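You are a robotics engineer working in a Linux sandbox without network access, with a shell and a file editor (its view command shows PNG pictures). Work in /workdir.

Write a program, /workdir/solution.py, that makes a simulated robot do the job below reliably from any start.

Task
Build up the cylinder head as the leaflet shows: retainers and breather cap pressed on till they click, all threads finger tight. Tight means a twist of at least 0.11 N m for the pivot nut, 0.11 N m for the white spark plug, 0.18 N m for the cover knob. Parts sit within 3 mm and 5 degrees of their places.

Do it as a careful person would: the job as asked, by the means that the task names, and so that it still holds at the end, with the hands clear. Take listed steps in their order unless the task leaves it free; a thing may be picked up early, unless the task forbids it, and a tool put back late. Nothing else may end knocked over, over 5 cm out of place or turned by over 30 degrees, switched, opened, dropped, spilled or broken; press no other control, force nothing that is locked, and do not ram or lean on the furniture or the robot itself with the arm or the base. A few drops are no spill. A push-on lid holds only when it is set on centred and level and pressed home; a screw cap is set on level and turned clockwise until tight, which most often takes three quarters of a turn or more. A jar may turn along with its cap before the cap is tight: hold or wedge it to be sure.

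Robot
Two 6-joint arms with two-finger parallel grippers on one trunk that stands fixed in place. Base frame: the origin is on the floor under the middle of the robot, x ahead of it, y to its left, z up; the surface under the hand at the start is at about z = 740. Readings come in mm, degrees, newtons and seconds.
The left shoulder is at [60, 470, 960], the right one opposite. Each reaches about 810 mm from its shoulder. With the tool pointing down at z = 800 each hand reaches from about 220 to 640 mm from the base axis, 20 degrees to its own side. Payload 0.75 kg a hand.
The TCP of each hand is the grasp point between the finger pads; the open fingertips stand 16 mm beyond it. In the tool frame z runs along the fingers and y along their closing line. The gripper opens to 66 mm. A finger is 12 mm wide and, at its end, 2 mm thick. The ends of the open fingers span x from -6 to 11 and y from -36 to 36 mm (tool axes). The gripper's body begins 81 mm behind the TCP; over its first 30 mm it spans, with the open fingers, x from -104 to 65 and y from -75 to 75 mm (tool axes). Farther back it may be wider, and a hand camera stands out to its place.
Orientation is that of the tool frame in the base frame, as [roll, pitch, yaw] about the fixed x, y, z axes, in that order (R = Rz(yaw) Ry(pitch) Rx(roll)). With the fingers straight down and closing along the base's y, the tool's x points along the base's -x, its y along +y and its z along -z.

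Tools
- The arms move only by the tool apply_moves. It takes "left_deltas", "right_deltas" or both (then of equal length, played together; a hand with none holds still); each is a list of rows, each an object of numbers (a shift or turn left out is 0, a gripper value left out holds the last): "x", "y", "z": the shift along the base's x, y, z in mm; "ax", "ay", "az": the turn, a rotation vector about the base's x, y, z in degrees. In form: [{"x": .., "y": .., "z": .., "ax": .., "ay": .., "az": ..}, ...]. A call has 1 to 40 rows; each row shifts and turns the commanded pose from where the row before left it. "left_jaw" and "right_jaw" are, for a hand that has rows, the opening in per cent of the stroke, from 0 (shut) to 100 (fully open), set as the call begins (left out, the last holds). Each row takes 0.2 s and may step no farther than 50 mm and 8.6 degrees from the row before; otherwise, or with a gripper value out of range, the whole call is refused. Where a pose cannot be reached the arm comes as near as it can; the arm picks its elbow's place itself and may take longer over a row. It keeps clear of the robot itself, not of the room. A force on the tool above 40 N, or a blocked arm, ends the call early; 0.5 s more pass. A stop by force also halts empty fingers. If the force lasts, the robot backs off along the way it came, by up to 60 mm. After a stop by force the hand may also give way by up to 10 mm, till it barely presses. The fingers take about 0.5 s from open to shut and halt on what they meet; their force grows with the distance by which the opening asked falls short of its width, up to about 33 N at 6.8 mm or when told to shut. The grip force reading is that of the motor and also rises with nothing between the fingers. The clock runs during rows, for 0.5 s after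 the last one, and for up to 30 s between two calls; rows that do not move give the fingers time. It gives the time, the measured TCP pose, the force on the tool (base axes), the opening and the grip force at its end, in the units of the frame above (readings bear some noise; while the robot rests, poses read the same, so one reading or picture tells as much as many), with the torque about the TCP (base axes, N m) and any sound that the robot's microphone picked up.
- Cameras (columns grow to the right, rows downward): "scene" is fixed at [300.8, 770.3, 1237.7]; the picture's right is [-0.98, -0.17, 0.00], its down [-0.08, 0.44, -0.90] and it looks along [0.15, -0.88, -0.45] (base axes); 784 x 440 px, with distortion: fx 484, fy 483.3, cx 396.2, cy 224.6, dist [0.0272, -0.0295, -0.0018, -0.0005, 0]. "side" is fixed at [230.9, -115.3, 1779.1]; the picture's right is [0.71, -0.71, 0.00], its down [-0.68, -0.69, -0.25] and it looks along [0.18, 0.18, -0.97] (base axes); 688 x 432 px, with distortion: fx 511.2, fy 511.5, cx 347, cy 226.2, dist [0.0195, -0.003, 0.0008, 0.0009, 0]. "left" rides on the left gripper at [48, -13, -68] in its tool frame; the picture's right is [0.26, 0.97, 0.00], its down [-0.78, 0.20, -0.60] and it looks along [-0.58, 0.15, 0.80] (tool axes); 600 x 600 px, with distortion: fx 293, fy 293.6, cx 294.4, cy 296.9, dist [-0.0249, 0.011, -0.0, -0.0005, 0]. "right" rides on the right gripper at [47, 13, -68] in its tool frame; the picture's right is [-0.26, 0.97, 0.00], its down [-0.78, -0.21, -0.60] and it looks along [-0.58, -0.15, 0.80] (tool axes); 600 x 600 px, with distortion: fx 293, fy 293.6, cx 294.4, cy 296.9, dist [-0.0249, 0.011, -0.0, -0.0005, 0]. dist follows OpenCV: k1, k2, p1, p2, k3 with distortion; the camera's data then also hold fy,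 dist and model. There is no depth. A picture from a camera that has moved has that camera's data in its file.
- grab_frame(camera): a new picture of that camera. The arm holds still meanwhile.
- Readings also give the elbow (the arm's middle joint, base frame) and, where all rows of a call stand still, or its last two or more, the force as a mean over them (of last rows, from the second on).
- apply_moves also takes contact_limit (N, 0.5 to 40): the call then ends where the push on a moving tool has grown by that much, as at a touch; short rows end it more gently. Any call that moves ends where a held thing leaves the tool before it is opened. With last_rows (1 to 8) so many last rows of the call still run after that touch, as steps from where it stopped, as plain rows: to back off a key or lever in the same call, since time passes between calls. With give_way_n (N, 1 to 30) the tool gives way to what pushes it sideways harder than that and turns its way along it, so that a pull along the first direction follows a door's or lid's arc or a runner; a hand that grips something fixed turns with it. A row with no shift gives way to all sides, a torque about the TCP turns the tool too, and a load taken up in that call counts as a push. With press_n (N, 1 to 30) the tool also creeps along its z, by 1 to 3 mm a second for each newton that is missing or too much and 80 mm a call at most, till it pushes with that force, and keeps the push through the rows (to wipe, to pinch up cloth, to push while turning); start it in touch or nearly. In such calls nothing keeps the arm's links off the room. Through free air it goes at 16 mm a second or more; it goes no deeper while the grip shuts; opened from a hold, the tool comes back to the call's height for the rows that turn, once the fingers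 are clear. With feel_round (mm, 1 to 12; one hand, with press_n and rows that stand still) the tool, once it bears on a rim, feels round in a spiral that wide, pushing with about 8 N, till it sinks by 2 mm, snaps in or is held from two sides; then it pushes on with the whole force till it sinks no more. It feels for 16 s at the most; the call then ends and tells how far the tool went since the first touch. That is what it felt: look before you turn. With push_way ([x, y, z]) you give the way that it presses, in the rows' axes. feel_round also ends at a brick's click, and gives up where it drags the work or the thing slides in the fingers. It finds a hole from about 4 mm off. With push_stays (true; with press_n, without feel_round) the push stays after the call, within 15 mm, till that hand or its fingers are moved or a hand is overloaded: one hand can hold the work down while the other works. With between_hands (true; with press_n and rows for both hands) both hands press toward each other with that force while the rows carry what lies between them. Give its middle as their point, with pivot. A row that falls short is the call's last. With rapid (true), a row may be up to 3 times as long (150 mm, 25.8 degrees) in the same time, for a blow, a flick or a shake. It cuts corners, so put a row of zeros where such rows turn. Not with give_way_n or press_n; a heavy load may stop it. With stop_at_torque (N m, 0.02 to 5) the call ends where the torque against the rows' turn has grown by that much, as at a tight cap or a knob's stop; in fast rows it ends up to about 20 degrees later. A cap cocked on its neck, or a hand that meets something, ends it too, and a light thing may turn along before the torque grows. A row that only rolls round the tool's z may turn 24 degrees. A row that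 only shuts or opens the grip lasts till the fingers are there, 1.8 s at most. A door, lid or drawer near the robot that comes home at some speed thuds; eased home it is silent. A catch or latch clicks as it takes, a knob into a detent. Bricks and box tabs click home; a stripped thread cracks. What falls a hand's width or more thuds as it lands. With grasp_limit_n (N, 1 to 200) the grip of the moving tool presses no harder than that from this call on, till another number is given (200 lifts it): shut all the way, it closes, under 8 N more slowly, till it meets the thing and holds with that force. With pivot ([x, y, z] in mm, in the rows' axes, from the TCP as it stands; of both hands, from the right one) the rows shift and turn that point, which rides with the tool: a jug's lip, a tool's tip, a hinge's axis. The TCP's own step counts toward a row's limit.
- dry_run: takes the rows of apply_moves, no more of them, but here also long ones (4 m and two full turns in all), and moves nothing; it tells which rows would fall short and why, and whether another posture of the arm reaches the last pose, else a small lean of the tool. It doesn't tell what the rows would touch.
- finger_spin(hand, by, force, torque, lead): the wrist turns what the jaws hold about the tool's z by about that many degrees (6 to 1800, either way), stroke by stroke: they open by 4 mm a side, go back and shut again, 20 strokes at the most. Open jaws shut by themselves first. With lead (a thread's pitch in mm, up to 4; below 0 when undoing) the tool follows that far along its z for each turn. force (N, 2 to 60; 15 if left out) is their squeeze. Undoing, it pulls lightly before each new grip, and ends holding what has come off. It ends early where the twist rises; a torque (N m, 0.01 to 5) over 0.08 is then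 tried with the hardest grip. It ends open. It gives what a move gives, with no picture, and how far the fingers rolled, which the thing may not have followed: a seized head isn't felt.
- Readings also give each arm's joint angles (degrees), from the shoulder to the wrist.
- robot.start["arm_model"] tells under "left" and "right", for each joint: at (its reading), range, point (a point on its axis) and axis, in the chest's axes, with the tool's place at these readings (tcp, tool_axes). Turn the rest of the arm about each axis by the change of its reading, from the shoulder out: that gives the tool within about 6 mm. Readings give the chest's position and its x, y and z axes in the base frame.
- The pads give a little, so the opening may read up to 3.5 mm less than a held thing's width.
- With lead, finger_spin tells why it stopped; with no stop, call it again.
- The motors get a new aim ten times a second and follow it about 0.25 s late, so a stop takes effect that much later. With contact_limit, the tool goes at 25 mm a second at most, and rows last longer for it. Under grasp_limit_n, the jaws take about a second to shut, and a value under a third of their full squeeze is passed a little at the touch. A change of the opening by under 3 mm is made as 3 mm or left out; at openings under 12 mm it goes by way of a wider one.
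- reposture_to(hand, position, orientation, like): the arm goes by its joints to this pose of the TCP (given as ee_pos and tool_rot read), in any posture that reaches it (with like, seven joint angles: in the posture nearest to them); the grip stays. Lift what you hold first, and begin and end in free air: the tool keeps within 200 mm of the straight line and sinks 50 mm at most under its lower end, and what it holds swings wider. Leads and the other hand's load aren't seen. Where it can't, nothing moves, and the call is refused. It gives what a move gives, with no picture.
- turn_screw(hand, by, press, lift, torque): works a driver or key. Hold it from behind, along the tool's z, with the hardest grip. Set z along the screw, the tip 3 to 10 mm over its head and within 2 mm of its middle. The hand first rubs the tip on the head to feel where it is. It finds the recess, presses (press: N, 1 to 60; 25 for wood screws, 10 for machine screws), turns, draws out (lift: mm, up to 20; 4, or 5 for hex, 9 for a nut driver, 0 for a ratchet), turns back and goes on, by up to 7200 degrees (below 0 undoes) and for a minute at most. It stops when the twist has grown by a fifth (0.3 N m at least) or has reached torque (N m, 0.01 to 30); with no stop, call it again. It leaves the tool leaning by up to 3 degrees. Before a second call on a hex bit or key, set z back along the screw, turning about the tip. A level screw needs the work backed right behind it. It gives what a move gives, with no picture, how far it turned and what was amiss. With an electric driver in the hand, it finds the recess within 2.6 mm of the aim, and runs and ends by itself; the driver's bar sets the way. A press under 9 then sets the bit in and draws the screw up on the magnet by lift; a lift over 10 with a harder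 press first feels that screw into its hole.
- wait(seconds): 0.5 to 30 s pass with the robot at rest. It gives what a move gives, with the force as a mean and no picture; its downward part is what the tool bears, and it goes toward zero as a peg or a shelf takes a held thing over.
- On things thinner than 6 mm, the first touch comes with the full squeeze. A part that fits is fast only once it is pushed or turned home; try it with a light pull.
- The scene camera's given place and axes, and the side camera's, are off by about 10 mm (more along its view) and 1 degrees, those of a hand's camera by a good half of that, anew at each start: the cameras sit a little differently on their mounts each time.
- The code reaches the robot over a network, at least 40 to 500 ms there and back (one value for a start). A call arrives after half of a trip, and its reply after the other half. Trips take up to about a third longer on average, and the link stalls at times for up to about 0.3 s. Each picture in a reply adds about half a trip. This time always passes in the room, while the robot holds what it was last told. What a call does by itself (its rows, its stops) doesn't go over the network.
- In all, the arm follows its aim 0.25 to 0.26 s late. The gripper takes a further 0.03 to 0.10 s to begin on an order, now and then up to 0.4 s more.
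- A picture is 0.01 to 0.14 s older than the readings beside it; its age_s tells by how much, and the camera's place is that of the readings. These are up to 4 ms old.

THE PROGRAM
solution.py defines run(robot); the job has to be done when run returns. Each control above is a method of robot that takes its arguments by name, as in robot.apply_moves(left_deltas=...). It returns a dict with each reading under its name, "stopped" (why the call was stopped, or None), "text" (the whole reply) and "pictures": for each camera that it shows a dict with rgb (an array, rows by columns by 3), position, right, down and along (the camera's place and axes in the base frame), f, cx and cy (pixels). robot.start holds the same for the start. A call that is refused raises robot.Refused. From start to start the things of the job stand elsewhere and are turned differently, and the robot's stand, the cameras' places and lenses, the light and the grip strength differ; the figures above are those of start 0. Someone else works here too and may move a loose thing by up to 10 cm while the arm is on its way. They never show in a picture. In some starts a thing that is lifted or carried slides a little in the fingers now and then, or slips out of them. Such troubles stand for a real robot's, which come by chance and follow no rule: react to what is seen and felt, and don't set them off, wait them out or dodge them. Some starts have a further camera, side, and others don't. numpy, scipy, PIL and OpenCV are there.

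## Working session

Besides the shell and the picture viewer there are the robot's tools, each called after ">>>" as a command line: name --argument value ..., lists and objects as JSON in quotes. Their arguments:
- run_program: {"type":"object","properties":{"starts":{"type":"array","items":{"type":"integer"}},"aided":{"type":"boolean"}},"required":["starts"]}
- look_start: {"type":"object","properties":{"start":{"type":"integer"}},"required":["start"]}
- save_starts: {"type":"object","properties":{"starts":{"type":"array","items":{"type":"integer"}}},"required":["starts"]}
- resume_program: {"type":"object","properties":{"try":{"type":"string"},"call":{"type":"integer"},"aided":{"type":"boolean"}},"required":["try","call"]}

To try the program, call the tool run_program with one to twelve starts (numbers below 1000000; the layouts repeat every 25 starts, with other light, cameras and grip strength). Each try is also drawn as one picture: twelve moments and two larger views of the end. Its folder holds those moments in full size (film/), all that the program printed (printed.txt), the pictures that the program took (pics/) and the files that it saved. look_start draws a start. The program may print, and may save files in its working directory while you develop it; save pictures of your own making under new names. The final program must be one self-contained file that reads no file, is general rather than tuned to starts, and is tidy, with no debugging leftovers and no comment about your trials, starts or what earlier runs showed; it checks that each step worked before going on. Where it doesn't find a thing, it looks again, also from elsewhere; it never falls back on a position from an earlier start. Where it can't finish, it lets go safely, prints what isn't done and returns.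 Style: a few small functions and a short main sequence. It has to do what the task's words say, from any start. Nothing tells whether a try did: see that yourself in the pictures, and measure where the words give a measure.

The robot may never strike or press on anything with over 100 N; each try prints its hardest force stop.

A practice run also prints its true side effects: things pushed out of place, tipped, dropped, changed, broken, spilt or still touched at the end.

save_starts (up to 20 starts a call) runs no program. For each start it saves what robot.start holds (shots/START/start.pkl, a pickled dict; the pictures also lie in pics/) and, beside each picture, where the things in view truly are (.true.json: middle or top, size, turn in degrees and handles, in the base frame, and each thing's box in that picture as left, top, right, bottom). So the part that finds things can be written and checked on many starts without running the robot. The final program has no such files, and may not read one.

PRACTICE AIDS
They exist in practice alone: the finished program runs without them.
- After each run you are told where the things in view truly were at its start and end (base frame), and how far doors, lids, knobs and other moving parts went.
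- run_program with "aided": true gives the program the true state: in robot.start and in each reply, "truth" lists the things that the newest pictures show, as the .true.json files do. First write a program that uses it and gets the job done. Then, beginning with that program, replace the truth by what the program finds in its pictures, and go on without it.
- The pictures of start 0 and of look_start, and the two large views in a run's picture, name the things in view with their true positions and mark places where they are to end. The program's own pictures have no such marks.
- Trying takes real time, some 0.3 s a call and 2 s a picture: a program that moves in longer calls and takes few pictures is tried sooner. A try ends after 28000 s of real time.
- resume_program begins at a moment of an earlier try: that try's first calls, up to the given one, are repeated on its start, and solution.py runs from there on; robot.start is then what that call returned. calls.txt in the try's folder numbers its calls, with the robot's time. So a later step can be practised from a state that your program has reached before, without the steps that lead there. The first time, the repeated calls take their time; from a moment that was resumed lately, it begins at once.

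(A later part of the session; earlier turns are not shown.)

>>> run_program --starts '[38,40,41,42,43,44,45,46,47,48,49]' --aided true

```text
start 38: the program ran to its end; ended at 42 s after 22 calls; force stops 0; side effects: none; picture: runs/021_start38/film.png
truly, at the start (base frame, mm): valve spring middle [301.0, 190.0, 761.0], turned -31.0 degrees; push rod middle [535.0, 200.0, 797.0], turned -90.0 degrees; rocker arm middle [319.0, 79.0, 757.0], turned -129.0 degrees; valve spring middle [481.0, 214.0, 761.0], turned -46.0 degrees; push rod middle [535.0, 250.0, 797.0], turned -90.0 degrees; rocker arm middle [459.0, 250.0, 757.0], turned -90.0 degrees; cork gasket middle [380.0, -115.0, 760.0], turned -90.0 degrees; rocker cover middle [393.0, -263.0, 783.0], turned 140.0 degrees; spring retainer middle [572.0, 192.0, 754.0], turned -140.0 degrees; pivot nut middle [353.0, 367.0, 757.0], turned -179.0 degrees; spring retainer middle [412.0, 206.0, 754.0], turned -127.0 degrees; pivot nut middle [419.0, 441.0, 747.0], turned -144.0 degrees; white spark plug middle [607.0, -124.0, 750.0], turned -27.0 degrees; cover knob middle [620.0, 83.0, 749.0], turned -6.0 degrees; breather cap middle [480.0, -165.0, 759.0], turned 167.0 degrees; cylinder head middle [455.0, 50.0, 824.0], turned -90.0 degrees
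truly, at the end (base frame, mm): valve spring middle [301.0, 190.0, 761.0], turned -31.0 degrees; push rod middle [535.0, 200.0, 797.0], turned -90.0 degrees; rocker arm middle [319.0, 79.0, 757.0], turned -129.0 degrees; valve spring middle [481.0, 214.0, 761.0], turned -46.0 degrees; push rod middle [535.0, 250.0, 797.0], turned -90.0 degrees; rocker arm middle [459.0, 250.0, 757.0], turned -90.0 degrees; cork gasket middle [380.0, -115.0, 760.0], turned -90.0 degrees; rocker cover middle [393.0, -263.0, 783.0], turned 140.0 degrees; spring retainer middle [572.0, 192.0, 754.0], turned -140.0 degrees; pivot nut middle [353.0, 367.0, 757.0], turned -179.0 degrees; spring retainer middle [412.0, 206.0, 754.0], turned -127.0 degrees; pivot nut middle [419.0, 441.0, 747.0], turned -144.0 degrees; white spark plug middle [607.0, -124.0, 750.0], turned -27.0 degrees; cover knob middle [620.0, 83.0, 749.0], turned -6.0 degrees; breather cap middle [480.0, -165.0, 759.0], turned 167.0 degrees; cylinder head middle [455.0, 50.0, 824.0], turned -90.0 degrees

start 40: the program ran to its end; ended at 43 s after 22 calls; force stops 0; side effects: none; picture: runs/021_start40/film.png
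truly, at the start (base frame, mm): valve spring middle [318.0, 44.0, 761.0], turned 153.0 degrees; push rod middle [535.0, 100.0, 797.0], turned -90.0 degrees; rocker arm middle [412.0, 144.0, 757.0], turned 0.0 degrees; valve spring middle [307.0, -30.0, 761.0], turned 28.0 degrees; push rod middle [535.0, 150.0, 797.0], turned -90.0 degrees; rocker arm middle [585.0, 148.0, 756.0], turned 107.0 degrees; cork gasket middle [380.0, -215.0, 760.0], turned -90.0 degrees; rocker cover middle [529.0, -374.0, 783.0], turned -64.0 degrees; spring retainer middle [354.0, 162.0, 754.0], turned 37.0 degrees; pivot nut middle [336.0, 220.0, 757.0], turned 111.0 degrees; spring retainer middle [423.0, 59.0, 754.0], turned -59.0 degrees; pivot nut middle [530.0, 266.0, 757.0], turned 135.0 degrees; white spark plug middle [453.0, -171.0, 761.0], turned -4.0 degrees; cover knob middle [586.0, -43.0, 755.0], turned 18.0 degrees; breather cap middle [602.0, 21.0, 749.0], turned 55.0 degrees; cylinder head middle [455.0, -50.0, 824.0], turned -90.0 degrees
truly, at the end (base frame, mm): valve spring middle [318.0, 44.0, 761.0], turned 153.0 degrees; push rod middle [535.0, 100.0, 797.0], turned -90.0 degrees; rocker arm middle [412.0, 144.0, 757.0], turned 0.0 degrees; valve spring middle [307.0, -30.0, 761.0], turned 28.0 degrees; push rod middle [535.0, 150.0, 797.0], turned -90.0 degrees; rocker arm middle [585.0, 148.0, 756.0], turned 107.0 degrees; cork gasket middle [380.0, -215.0, 760.0], turned -90.0 degrees; rocker cover middle [529.0, -374.0, 783.0], turned -64.0 degrees; spring retainer middle [354.0, 162.0, 754.0], turned 37.0 degrees; pivot nut middle [336.0, 220.0, 757.0], turned 111.0 degrees; spring retainer middle [423.0, 59.0, 754.0], turned -59.0 degrees; pivot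 nut middle [530.0, 266.0, 757.0], turned 135.0 degrees; white spark plug middle [453.0, -171.0, 761.0], turned -4.0 degrees; cover knob middle [586.0, -43.0, 755.0], turned 18.0 degrees; breather cap middle [602.0, 21.0, 749.0], turned 55.0 degrees; cylinder head middle [455.0, -50.0, 824.0], turned -90.0 degrees

start 41: the program ran to its end; ended at 52 s after 22 calls; force stops 0; side effects: none; picture: runs/021_start41/film.png
truly, at the start (base frame, mm): valve spring middle [317.0, 37.0, 761.0], turned -137.0 degrees; push rod middle [535.0, 100.0, 797.0], turned -90.0 degrees; rocker arm middle [587.0, 133.0, 755.0], turned -55.0 degrees; valve spring middle [310.0, -21.0, 761.0], turned -108.0 degrees; push rod middle [535.0, 150.0, 797.0], turned -90.0 degrees; rocker arm middle [383.0, 161.0, 757.0], turned -2.0 degrees; cork gasket middle [380.0, -215.0, 760.0], turned -90.0 degrees; rocker cover middle [575.0, -334.0, 783.0], turned 179.0 degrees; spring retainer middle [417.0, 105.0, 754.0], turned 83.0 degrees; pivot nut middle [443.0, 262.0, 757.0], turned 133.0 degrees; spring retainer middle [535.0, 63.0, 754.0], turned 172.0 degrees; pivot nut middle [346.0, 307.0, 757.0], turned 66.0 degrees; white spark plug middle [503.0, -240.0, 761.0], turned 162.0 degrees; cover knob middle [589.0, -137.0, 755.0], turned -51.0 degrees; breather cap middle [483.0, -186.0, 759.0], turned -92.0 degrees; cylinder head middle [455.0, -50.0, 824.0], turned -90.0 degrees
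truly, at the end (base frame, mm): valve spring middle [317.0, 37.0, 761.0], turned -137.0 degrees; push rod middle [535.0, 100.0, 797.0], turned -90.0 degrees; rocker arm middle [587.0, 133.0, 755.0], turned -55.0 degrees; valve spring middle [310.0, -21.0, 761.0], turned -108.0 degrees; push rod middle [535.0, 150.0, 797.0], turned -90.0 degrees; rocker arm middle [383.0, 161.0, 757.0], turned -2.0 degrees; cork gasket middle [380.0, -215.0, 760.0], turned -90.0 degrees; rocker cover middle [575.0, -334.0, 783.0], turned 179.0 degrees; spring retainer middle [417.0, 105.0, 754.0], turned 83.0 degrees; pivot nut middle [443.0, 262.0, 757.0], turned 133.0 degrees; spring retainer middle [535.0, 63.0, 754.0], turned 172.0 degrees; pivot nut middle [346.0, 307.0, 757.0], turned 66.0 degrees; white spark plug middle [503.0, -240.0, 761.0], turned 162.0 degrees; cover knob middle [589.0, -137.0, 755.0], turned -51.0 degrees; breather cap middle [483.0, -186.0, 759.0], turned -92.0 degrees; cylinder head middle [455.0, -50.0, 824.0], turned -90.0 degrees

start 42: the program ran to its end; ended at 43 s after 22 calls; force stops 0; side effects: none; picture: runs/021_start42/film.png
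truly, at the start (base frame, mm): valve spring middle [317.0, 266.0, 761.0], turned 71.0 degrees; push rod middle [485.0, 250.0, 797.0], turned -90.0 degrees; rocker arm middle [382.0, 233.0, 757.0], turned 158.0 degrees; valve spring middle [554.0, 256.0, 749.0], turned -88.0 degrees; push rod middle [485.0, 300.0, 797.0], turned -90.0 degrees; rocker arm middle [535.0, 311.0, 755.0], turned 58.0 degrees; cork gasket middle [330.0, -65.0, 760.0], turned -90.0 degrees; rocker cover middle [324.0, -201.0, 783.0], turned -24.0 degrees; spring retainer middle [338.0, 215.0, 754.0], turned 174.0 degrees; pivot nut middle [446.0, 386.0, 757.0], turned -108.0 degrees; spring retainer middle [510.0, 191.0, 754.0], turned 73.0 degrees; pivot nut middle [498.0, 376.0, 757.0], turned -77.0 degrees; white spark plug middle [523.0, -50.0, 761.0], turned -179.0 degrees; cover knob middle [417.0, -82.0, 765.0], turned -110.0 degrees; breather cap middle [548.0, -13.0, 749.0], turned -12.0 degrees; cylinder head middle [405.0, 100.0, 824.0], turned -90.0 degrees
truly, at the end (base frame, mm): valve spring middle [317.0, 266.0, 761.0], turned 71.0 degrees; push rod middle [485.0, 250.0, 797.0], turned -90.0 degrees; rocker arm middle [382.0, 233.0, 757.0], turned 158.0 degrees; valve spring middle [554.0, 256.0, 749.0], turned -88.0 degrees; push rod middle [485.0, 300.0, 797.0], turned -90.0 degrees; rocker arm middle [535.0, 311.0, 755.0], turned 58.0 degrees; cork gasket middle [330.0, -65.0, 760.0], turned -90.0 degrees; rocker cover middle [324.0, -201.0, 783.0], turned -24.0 degrees; spring retainer middle [338.0, 215.0, 754.0], turned 174.0 degrees; pivot nut middle [446.0, 386.0, 757.0], turned -108.0 degrees; spring retainer middle [510.0, 191.0, 754.0], turned 73.0 degrees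; pivot nut middle [498.0, 376.0, 757.0], turned -77.0 degrees; white spark plug middle [523.0, -50.0, 761.0], turned -179.0 degrees; cover knob middle [417.0, -82.0, 765.0], turned -110.0 degrees; breather cap middle [548.0, -13.0, 749.0], turned -12.0 degrees; cylinder head middle [405.0, 100.0, 824.0], turned -90.0 degrees

start 43: the program ran to its end; ended at 40 s after 22 calls; force stops 0; side effects: none; picture: runs/021_start43/film.png
truly, at the start (base frame, mm): valve spring middle [356.0, 159.0, 761.0], turned -161.0 degrees; push rod middle [535.0, 150.0, 797.0], turned -90.0 degrees; rocker arm middle [381.0, 211.0, 757.0], turned 135.0 degrees; valve spring middle [410.0, 110.0, 761.0], turned -21.0 degrees; push rod middle [535.0, 200.0, 797.0], turned -90.0 degrees; rocker arm middle [599.0, 192.0, 749.0], turned -84.0 degrees; cork gasket middle [380.0, -165.0, 760.0], turned -90.0 degrees; rocker cover middle [405.0, -346.0, 783.0], turned 174.0 degrees; spring retainer middle [289.0, 15.0, 754.0], turned 50.0 degrees; pivot nut middle [429.0, 352.0, 757.0], turned -164.0 degrees; spring retainer middle [584.0, 108.0, 750.0], turned -71.0 degrees; pivot nut middle [495.0, 246.0, 757.0], turned 148.0 degrees; white spark plug middle [497.0, -218.0, 761.0], turned 156.0 degrees; cover knob middle [564.0, 24.0, 760.0], turned -29.0 degrees; breather cap middle [572.0, -183.0, 759.0], turned 150.0 degrees; cylinder head middle [455.0, 0.0, 824.0], turned -90.0 degrees
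truly, at the end (base frame, mm): valve spring middle [356.0, 159.0, 761.0], turned -161.0 degrees; push rod middle [535.0, 150.0, 797.0], turned -90.0 degrees; rocker arm middle [381.0, 211.0, 757.0], turned 135.0 degrees; valve spring middle [410.0, 110.0, 761.0], turned -21.0 degrees; push rod middle [535.0, 200.0, 797.0], turned -90.0 degrees; rocker arm middle [599.0, 192.0, 749.0], turned -84.0 degrees; cork gasket middle [380.0, -165.0, 760.0], turned -90.0 degrees; rocker cover middle [405.0, -346.0, 783.0], turned 174.0 degrees; spring retainer middle [289.0, 15.0, 754.0], turned 50.0 degrees; pivot nut middle [429.0, 352.0, 757.0], turned -164.0 degrees; spring retainer middle [584.0, 108.0, 750.0], turned -71.0 degrees; pivot nut middle [495.0, 246.0, 757.0], turned 148.0 degrees; white spark plug middle [497.0, -218.0, 761.0], turned 156.0 degrees; cover knob middle [564.0, 24.0, 760.0], turned -29.0 degrees; breather cap middle [572.0, -183.0, 759.0], turned 150.0 degrees; cylinder head middle [455.0, 0.0, 824.0], turned -90.0 degrees

start 44: the program ran to its end; ended at 42 s after 22 calls; force stops 0; side effects: none; picture: runs/021_start44/film.png
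truly, at the start (base frame, mm): valve spring middle [304.0, -128.0, 761.0], turned 136.0 degrees; push rod middle [535.0, -100.0, 797.0], turned -90.0 degrees; rocker arm middle [488.0, -117.0, 757.0], turned 171.0 degrees; valve spring middle [313.0, -244.0, 761.0], turned 44.0 degrees; push rod middle [535.0, -50.0, 797.0], turned -90.0 degrees; rocker arm middle [589.0, -58.0, 751.0], turned -180.0 degrees; cork gasket middle [380.0, -415.0, 760.0], turned -90.0 degrees; rocker cover middle [438.0, -557.0, 783.0], turned 79.0 degrees; spring retainer middle [460.0, -32.0, 754.0], turned 89.0 degrees; pivot nut middle [362.0, 101.0, 757.0], turned -110.0 degrees; spring retainer middle [371.0, -40.0, 754.0], turned -26.0 degrees; pivot nut middle [330.0, 107.0, 757.0], turned 6.0 degrees; white spark plug middle [597.0, -298.0, 750.0], turned 180.0 degrees; cover knob middle [492.0, -380.0, 765.0], turned 76.0 degrees; breather cap middle [571.0, -200.0, 759.0], turned -7.0 degrees; cylinder head middle [455.0, -250.0, 824.0], turned -90.0 degrees
truly, at the end (base frame, mm): valve spring middle [304.0, -128.0, 761.0], turned 136.0 degrees; push rod middle [535.0, -100.0, 797.0], turned -90.0 degrees; rocker arm middle [488.0, -117.0, 757.0], turned 171.0 degrees; valve spring middle [313.0, -244.0, 761.0], turned 44.0 degrees; push rod middle [535.0, -50.0, 797.0], turned -90.0 degrees; rocker arm middle [589.0, -58.0, 751.0], turned -180.0 degrees; cork gasket middle [380.0, -415.0, 760.0], turned -90.0 degrees; rocker cover middle [438.0, -557.0, 783.0], turned 79.0 degrees; spring retainer middle [460.0, -32.0, 754.0], turned 89.0 degrees; pivot nut middle [362.0, 101.0, 757.0], turned -110.0 degrees; spring retainer middle [371.0, -40.0, 754.0], turned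 -26.0 degrees; pivot nut middle [330.0, 107.0, 757.0], turned 6.0 degrees; white spark plug middle [597.0, -298.0, 750.0], turned 180.0 degrees; cover knob middle [492.0, -380.0, 765.0], turned 76.0 degrees; breather cap middle [571.0, -200.0, 759.0], turned -7.0 degrees; cylinder head middle [455.0, -250.0, 824.0], turned -90.0 degrees

start 45: the program ran to its end; ended at 37 s after 22 calls; force stops 0; side effects: none; picture: runs/021_start45/film.png
truly, at the start (base frame, mm): valve spring middle [340.0, -113.0, 761.0], turned 81.0 degrees; push rod middle [535.0, -50.0, 797.0], turned -90.0 degrees; rocker arm middle [306.0, -197.0, 757.0], turned -8.0 degrees; valve spring middle [330.0, 0.0, 761.0], turned -90.0 degrees; push rod middle [535.0, 0.0, 797.0], turned -90.0 degrees; rocker arm middle [348.0, -192.0, 757.0], turned 11.0 degrees; cork gasket middle [380.0, -365.0, 760.0], turned -90.0 degrees; rocker cover middle [393.0, -489.0, 783.0], turned -104.0 degrees; spring retainer middle [470.0, -71.0, 754.0], turned -48.0 degrees; pivot nut middle [537.0, 70.0, 757.0], turned -40.0 degrees; spring retainer middle [417.0, -47.0, 754.0], turned 55.0 degrees; pivot nut middle [446.0, 53.0, 757.0], turned 61.0 degrees; white spark plug middle [611.0, -342.0, 751.0], turned -86.0 degrees; cover knob middle [632.0, -296.0, 749.0], turned -115.0 degrees; breather cap middle [499.0, -336.0, 760.0], turned -156.0 degrees; cylinder head middle [455.0, -200.0, 824.0], turned -90.0 degrees
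truly, at the end (base frame, mm): valve spring middle [340.0, -113.0, 761.0], turned 81.0 degrees; push rod middle [535.0, -50.0, 797.0], turned -90.0 degrees; rocker arm middle [306.0, -197.0, 757.0], turned -8.0 degrees; valve spring middle [330.0, 0.0, 761.0], turned -90.0 degrees; push rod middle [535.0, 0.0, 797.0], turned -90.0 degrees; rocker arm middle [348.0, -192.0, 757.0], turned 11.0 degrees; cork gasket middle [380.0, -365.0, 760.0], turned -90.0 degrees; rocker cover middle [393.0, -489.0, 783.0], turned -104.0 degrees; spring retainer middle [470.0, -71.0, 754.0], turned -48.0 degrees; pivot nut middle [537.0, 70.0, 757.0], turned -40.0 degrees; spring retainer middle [417.0, -47.0, 754.0], turned 55.0 degrees; pivot nut middle [446.0, 53.0, 757.0], turned 61.0 degrees; white spark plug middle [611.0, -342.0, 751.0], turned -86.0 degrees; cover knob middle [632.0, -296.0, 749.0], turned -115.0 degrees; breather cap middle [499.0, -336.0, 760.0], turned -156.0 degrees; cylinder head middle [455.0, -200.0, 824.0], turned -90.0 degrees

start 46: the program ran to its end; ended at 45 s after 22 calls; force stops 0; side effects: none; picture: runs/021_start46/film.png
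truly, at the start (base frame, mm): valve spring middle [298.0, 88.0, 761.0], turned 150.0 degrees; push rod middle [485.0, 50.0, 797.0], turned -90.0 degrees; rocker arm middle [276.0, -112.0, 757.0], turned -157.0 degrees; valve spring middle [512.0, 111.0, 761.0], turned -86.0 degrees; push rod middle [485.0, 100.0, 797.0], turned -90.0 degrees; rocker arm middle [385.0, 50.0, 757.0], turned -162.0 degrees; cork gasket middle [330.0, -265.0, 760.0], turned -90.0 degrees; rocker cover middle [381.0, -458.0, 783.0], turned -29.0 degrees; spring retainer middle [439.0, 24.0, 754.0], turned 114.0 degrees; pivot nut middle [505.0, 159.0, 757.0], turned -110.0 degrees; spring retainer middle [520.0, 35.0, 754.0], turned -1.0 degrees; pivot nut middle [362.0, 138.0, 757.0], turned 59.0 degrees; white spark plug middle [426.0, -317.0, 762.0], turned 160.0 degrees; cover knob middle [489.0, -342.0, 759.0], turned -13.0 degrees; breather cap middle [511.0, -212.0, 759.0], turned 155.0 degrees; cylinder head middle [405.0, -100.0, 824.0], turned -90.0 degrees
truly, at the end (base frame, mm): valve spring middle [298.0, 88.0, 761.0], turned 150.0 degrees; push rod middle [485.0, 50.0, 797.0], turned -90.0 degrees; rocker arm middle [276.0, -112.0, 757.0], turned -157.0 degrees; valve spring middle [512.0, 111.0, 761.0], turned -86.0 degrees; push rod middle [485.0, 100.0, 797.0], turned -90.0 degrees; rocker arm middle [385.0, 50.0, 757.0], turned -162.0 degrees; cork gasket middle [330.0, -265.0, 760.0], turned -90.0 degrees; rocker cover middle [381.0, -458.0, 783.0], turned -29.0 degrees; spring retainer middle [439.0, 24.0, 754.0], turned 114.0 degrees; pivot nut middle [505.0, 159.0, 757.0], turned -110.0 degrees; spring retainer middle [520.0, 35.0, 754.0], turned -1.0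 degrees; pivot nut middle [362.0, 138.0, 757.0], turned 59.0 degrees; white spark plug middle [426.0, -317.0, 762.0], turned 160.0 degrees; cover knob middle [489.0, -342.0, 759.0], turned -13.0 degrees; breather cap middle [511.0, -212.0, 759.0], turned 155.0 degrees; cylinder head middle [405.0, -100.0, 824.0], turned -90.0 degrees

start 47: the program ran to its end; ended at 37 s after 22 calls; force stops 0; side effects: none; picture: runs/021_start47/film.png
truly, at the start (base frame, mm): valve spring middle [332.0, 19.0, 761.0], turned -11.0 degrees; push rod middle [535.0, 0.0, 797.0], turned -90.0 degrees; rocker arm middle [578.0, -36.0, 757.0], turned -139.0 degrees; valve spring middle [326.0, -105.0, 761.0], turned 77.0 degrees; push rod middle [535.0, 50.0, 797.0], turned -90.0 degrees; rocker arm middle [451.0, 8.0, 757.0], turned -70.0 degrees; cork gasket middle [380.0, -315.0, 760.0], turned -90.0 degrees; rocker cover middle [577.0, -452.0, 783.0], turned -73.0 degrees; spring retainer middle [452.0, 57.0, 754.0], turned -63.0 degrees; pivot nut middle [517.0, 153.0, 757.0], turned 14.0 degrees; spring retainer middle [579.0, 59.0, 754.0], turned 114.0 degrees; pivot nut middle [389.0, 109.0, 757.0], turned -88.0 degrees; white spark plug middle [584.0, -124.0, 756.0], turned 104.0 degrees; cover knob middle [500.0, -353.0, 765.0], turned -65.0 degrees; breather cap middle [602.0, -282.0, 749.0], turned -85.0 degrees; cylinder head middle [455.0, -150.0, 824.0], turned -90.0 degrees
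truly, at the end (base frame, mm): valve spring middle [332.0, 19.0, 761.0], turned -11.0 degrees; push rod middle [535.0, 0.0, 797.0], turned -90.0 degrees; rocker arm middle [578.0, -36.0, 757.0], turned -139.0 degrees; valve spring middle [326.0, -105.0, 761.0], turned 77.0 degrees; push rod middle [535.0, 50.0, 797.0], turned -90.0 degrees; rocker arm middle [451.0, 8.0, 757.0], turned -70.0 degrees; cork gasket middle [380.0, -315.0, 760.0], turned -90.0 degrees; rocker cover middle [577.0, -452.0, 783.0], turned -73.0 degrees; spring retainer middle [452.0, 57.0, 754.0], turned -63.0 degrees; pivot nut middle [517.0, 153.0, 757.0], turned 14.0 degrees; spring retainer middle [579.0, 59.0, 754.0], turned 114.0 degrees; pivot nut middle [389.0, 109.0, 757.0], turned -88.0 degrees; white spark plug middle [584.0, -124.0, 756.0], turned 104.0 degrees; cover knob middle [500.0, -353.0, 765.0], turned -65.0 degrees; breather cap middle [602.0, -282.0, 749.0], turned -85.0 degrees; cylinder head middle [455.0, -150.0, 824.0], turned -90.0 degrees

start 48: the program ran to its end; ended at 48 s after 22 calls; force stops 0; side effects: none; picture: runs/021_start48/film.png
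truly, at the start (base frame, mm): valve spring middle [307.0, 124.0, 761.0], turned 26.0 degrees; push rod middle [535.0, 200.0, 797.0], turned -90.0 degrees; rocker arm middle [459.0, 200.0, 757.0], turned -90.0 degrees; valve spring middle [401.0, 259.0, 761.0], turned 112.0 degrees; push rod middle [535.0, 250.0, 797.0], turned -90.0 degrees; rocker arm middle [597.0, 272.0, 749.0], turned -88.0 degrees; cork gasket middle [380.0, -115.0, 760.0], turned -90.0 degrees; rocker cover middle [341.0, -234.0, 783.0], turned 7.0 degrees; spring retainer middle [388.0, 162.0, 754.0], turned -105.0 degrees; pivot nut middle [352.0, 296.0, 757.0], turned -47.0 degrees; spring retainer middle [304.0, 10.0, 754.0], turned 31.0 degrees; pivot nut middle [362.0, 378.0, 757.0], turned -173.0 degrees; white spark plug middle [610.0, -175.0, 750.0], turned -42.0 degrees; cover knob middle [477.0, -85.0, 759.0], turned 82.0 degrees; breather cap middle [574.0, 77.0, 759.0], turned -172.0 degrees; cylinder head middle [455.0, 50.0, 824.0], turned -90.0 degrees
truly, at the end (base frame, mm): valve spring middle [307.0, 124.0, 761.0], turned 26.0 degrees; push rod middle [535.0, 200.0, 797.0], turned -90.0 degrees; rocker arm middle [459.0, 200.0, 757.0], turned -90.0 degrees; valve spring middle [401.0, 259.0, 761.0], turned 112.0 degrees; push rod middle [535.0, 250.0, 797.0], turned -90.0 degrees; rocker arm middle [597.0, 272.0, 749.0], turned -88.0 degrees; cork gasket middle [380.0, -115.0, 760.0], turned -90.0 degrees; rocker cover middle [341.0, -234.0, 783.0], turned 7.0 degrees; spring retainer middle [388.0, 162.0, 754.0], turned -105.0 degrees; pivot nut middle [352.0, 296.0, 757.0], turned -47.0 degrees; spring retainer middle [304.0, 10.0, 754.0], turned 31.0 degrees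; pivot nut middle [362.0, 378.0, 757.0], turned -173.0 degrees; white spark plug middle [610.0, -175.0, 750.0], turned -42.0 degrees; cover knob middle [477.0, -85.0, 759.0], turned 82.0 degrees; breather cap middle [574.0, 77.0, 759.0], turned -172.0 degrees; cylinder head middle [455.0, 50.0, 824.0], turned -90.0 degrees

start 49: the program ran to its end; ended at 39 s after 22 calls; force stops 0; side effects: none; picture: runs/021_start49/film.png
truly, at the start (base frame, mm): valve spring middle [327.0, -50.0, 761.0], turned -39.0 degrees; push rod middle [535.0, 0.0, 797.0], turned -90.0 degrees; rocker arm middle [491.0, -25.0, 757.0], turned 44.0 degrees; valve spring middle [609.0, 35.0, 749.0], turned -95.0 degrees; push rod middle [535.0, 50.0, 797.0], turned -90.0 degrees; rocker arm middle [468.0, 52.0, 757.0], turned 69.0 degrees; cork gasket middle [380.0, -315.0, 760.0], turned -90.0 degrees; rocker cover middle [506.0, -466.0, 783.0], turned 75.0 degrees; spring retainer middle [327.0, -130.0, 754.0], turned -116.0 degrees; pivot nut middle [541.0, 155.0, 757.0], turned -5.0 degrees; spring retainer middle [390.0, 50.0, 754.0], turned -90.0 degrees; pivot nut middle [305.0, 235.0, 748.0], turned 1.0 degrees; white spark plug middle [495.0, -260.0, 761.0], turned 88.0 degrees; cover knob middle [621.0, -281.0, 749.0], turned 13.0 degrees; breather cap middle [575.0, -328.0, 759.0], turned -127.0 degrees; cylinder head middle [455.0, -150.0, 824.0], turned -90.0 degrees
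truly, at the end (base frame, mm): valve spring middle [327.0, -50.0, 761.0], turned -39.0 degrees; push rod middle [535.0, 0.0, 797.0], turned -90.0 degrees; rocker arm middle [491.0, -25.0, 757.0], turned 44.0 degrees; valve spring middle [609.0, 35.0, 749.0], turned -95.0 degrees; push rod middle [535.0, 50.0, 797.0], turned -90.0 degrees; rocker arm middle [468.0, 52.0, 757.0], turned 69.0 degrees; cork gasket middle [380.0, -315.0, 760.0], turned -90.0 degrees; rocker cover middle [506.0, -466.0, 783.0], turned 75.0 degrees; spring retainer middle [327.0, -130.0, 754.0], turned -116.0 degrees; pivot nut middle [541.0, 155.0, 757.0], turned -5.0 degrees; spring retainer middle [390.0, 50.0, 754.0], turned -90.0 degrees; pivot nut middle [305.0, 235.0, 748.0], turned 1.0 degrees; white spark plug middle [495.0, -260.0, 761.0], turned 88.0 degrees; cover knob middle [621.0, -281.0, 749.0], turned 13.0 degrees; breather cap middle [575.0, -328.0, 759.0], turned -127.0 degrees; cylinder head middle [455.0, -150.0, 824.0], turned -90.0 degrees
```

```bash
cd /workdir; wc -l src/*.py dev/*.py tools/*.py
```

```text
   213 src/arm.py
   154 src/geom.py
   104 src/kin.py
    67 src/parts.py
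    58 src/plan.py
   140 src/sight.py
   103 src/world.py
    92 dev/base.py
   119 dev/edge.py
   123 dev/phys.py
    12 dev/rec.py
    25 tools/armfit.py
    14 tools/armfit2.py
    21 tools/board.py
    16 tools/dq.py
     5 tools/fing.py
    23 tools/fing0.py
     9 tools/fing2.py
    45 tools/fingfit.py
    48 tools/headfit.py
    13 tools/headfit2.py
    10 tools/hyst.py
    12 tools/hyst2.py
    14 tools/hyst3.py
    14 tools/hyst4.py
    55 tools/ikfit.py
    12 tools/ikfit2.py
     9 tools/lay.py
    27 tools/leaf.py
    24 tools/matfit.py
    16 tools/mont.py
    24 tools/over.py
     9 tools/plot.py
    29 tools/rect.py
    26 tools/replay.py
    13 tools/servo.py
    18 tools/sfm.py
    12 tools/steps.py
    21 tools/t1.py
    35 tools/track.py
    24 tools/trackall.py
    24 tools/tri.py
  1832 total
```

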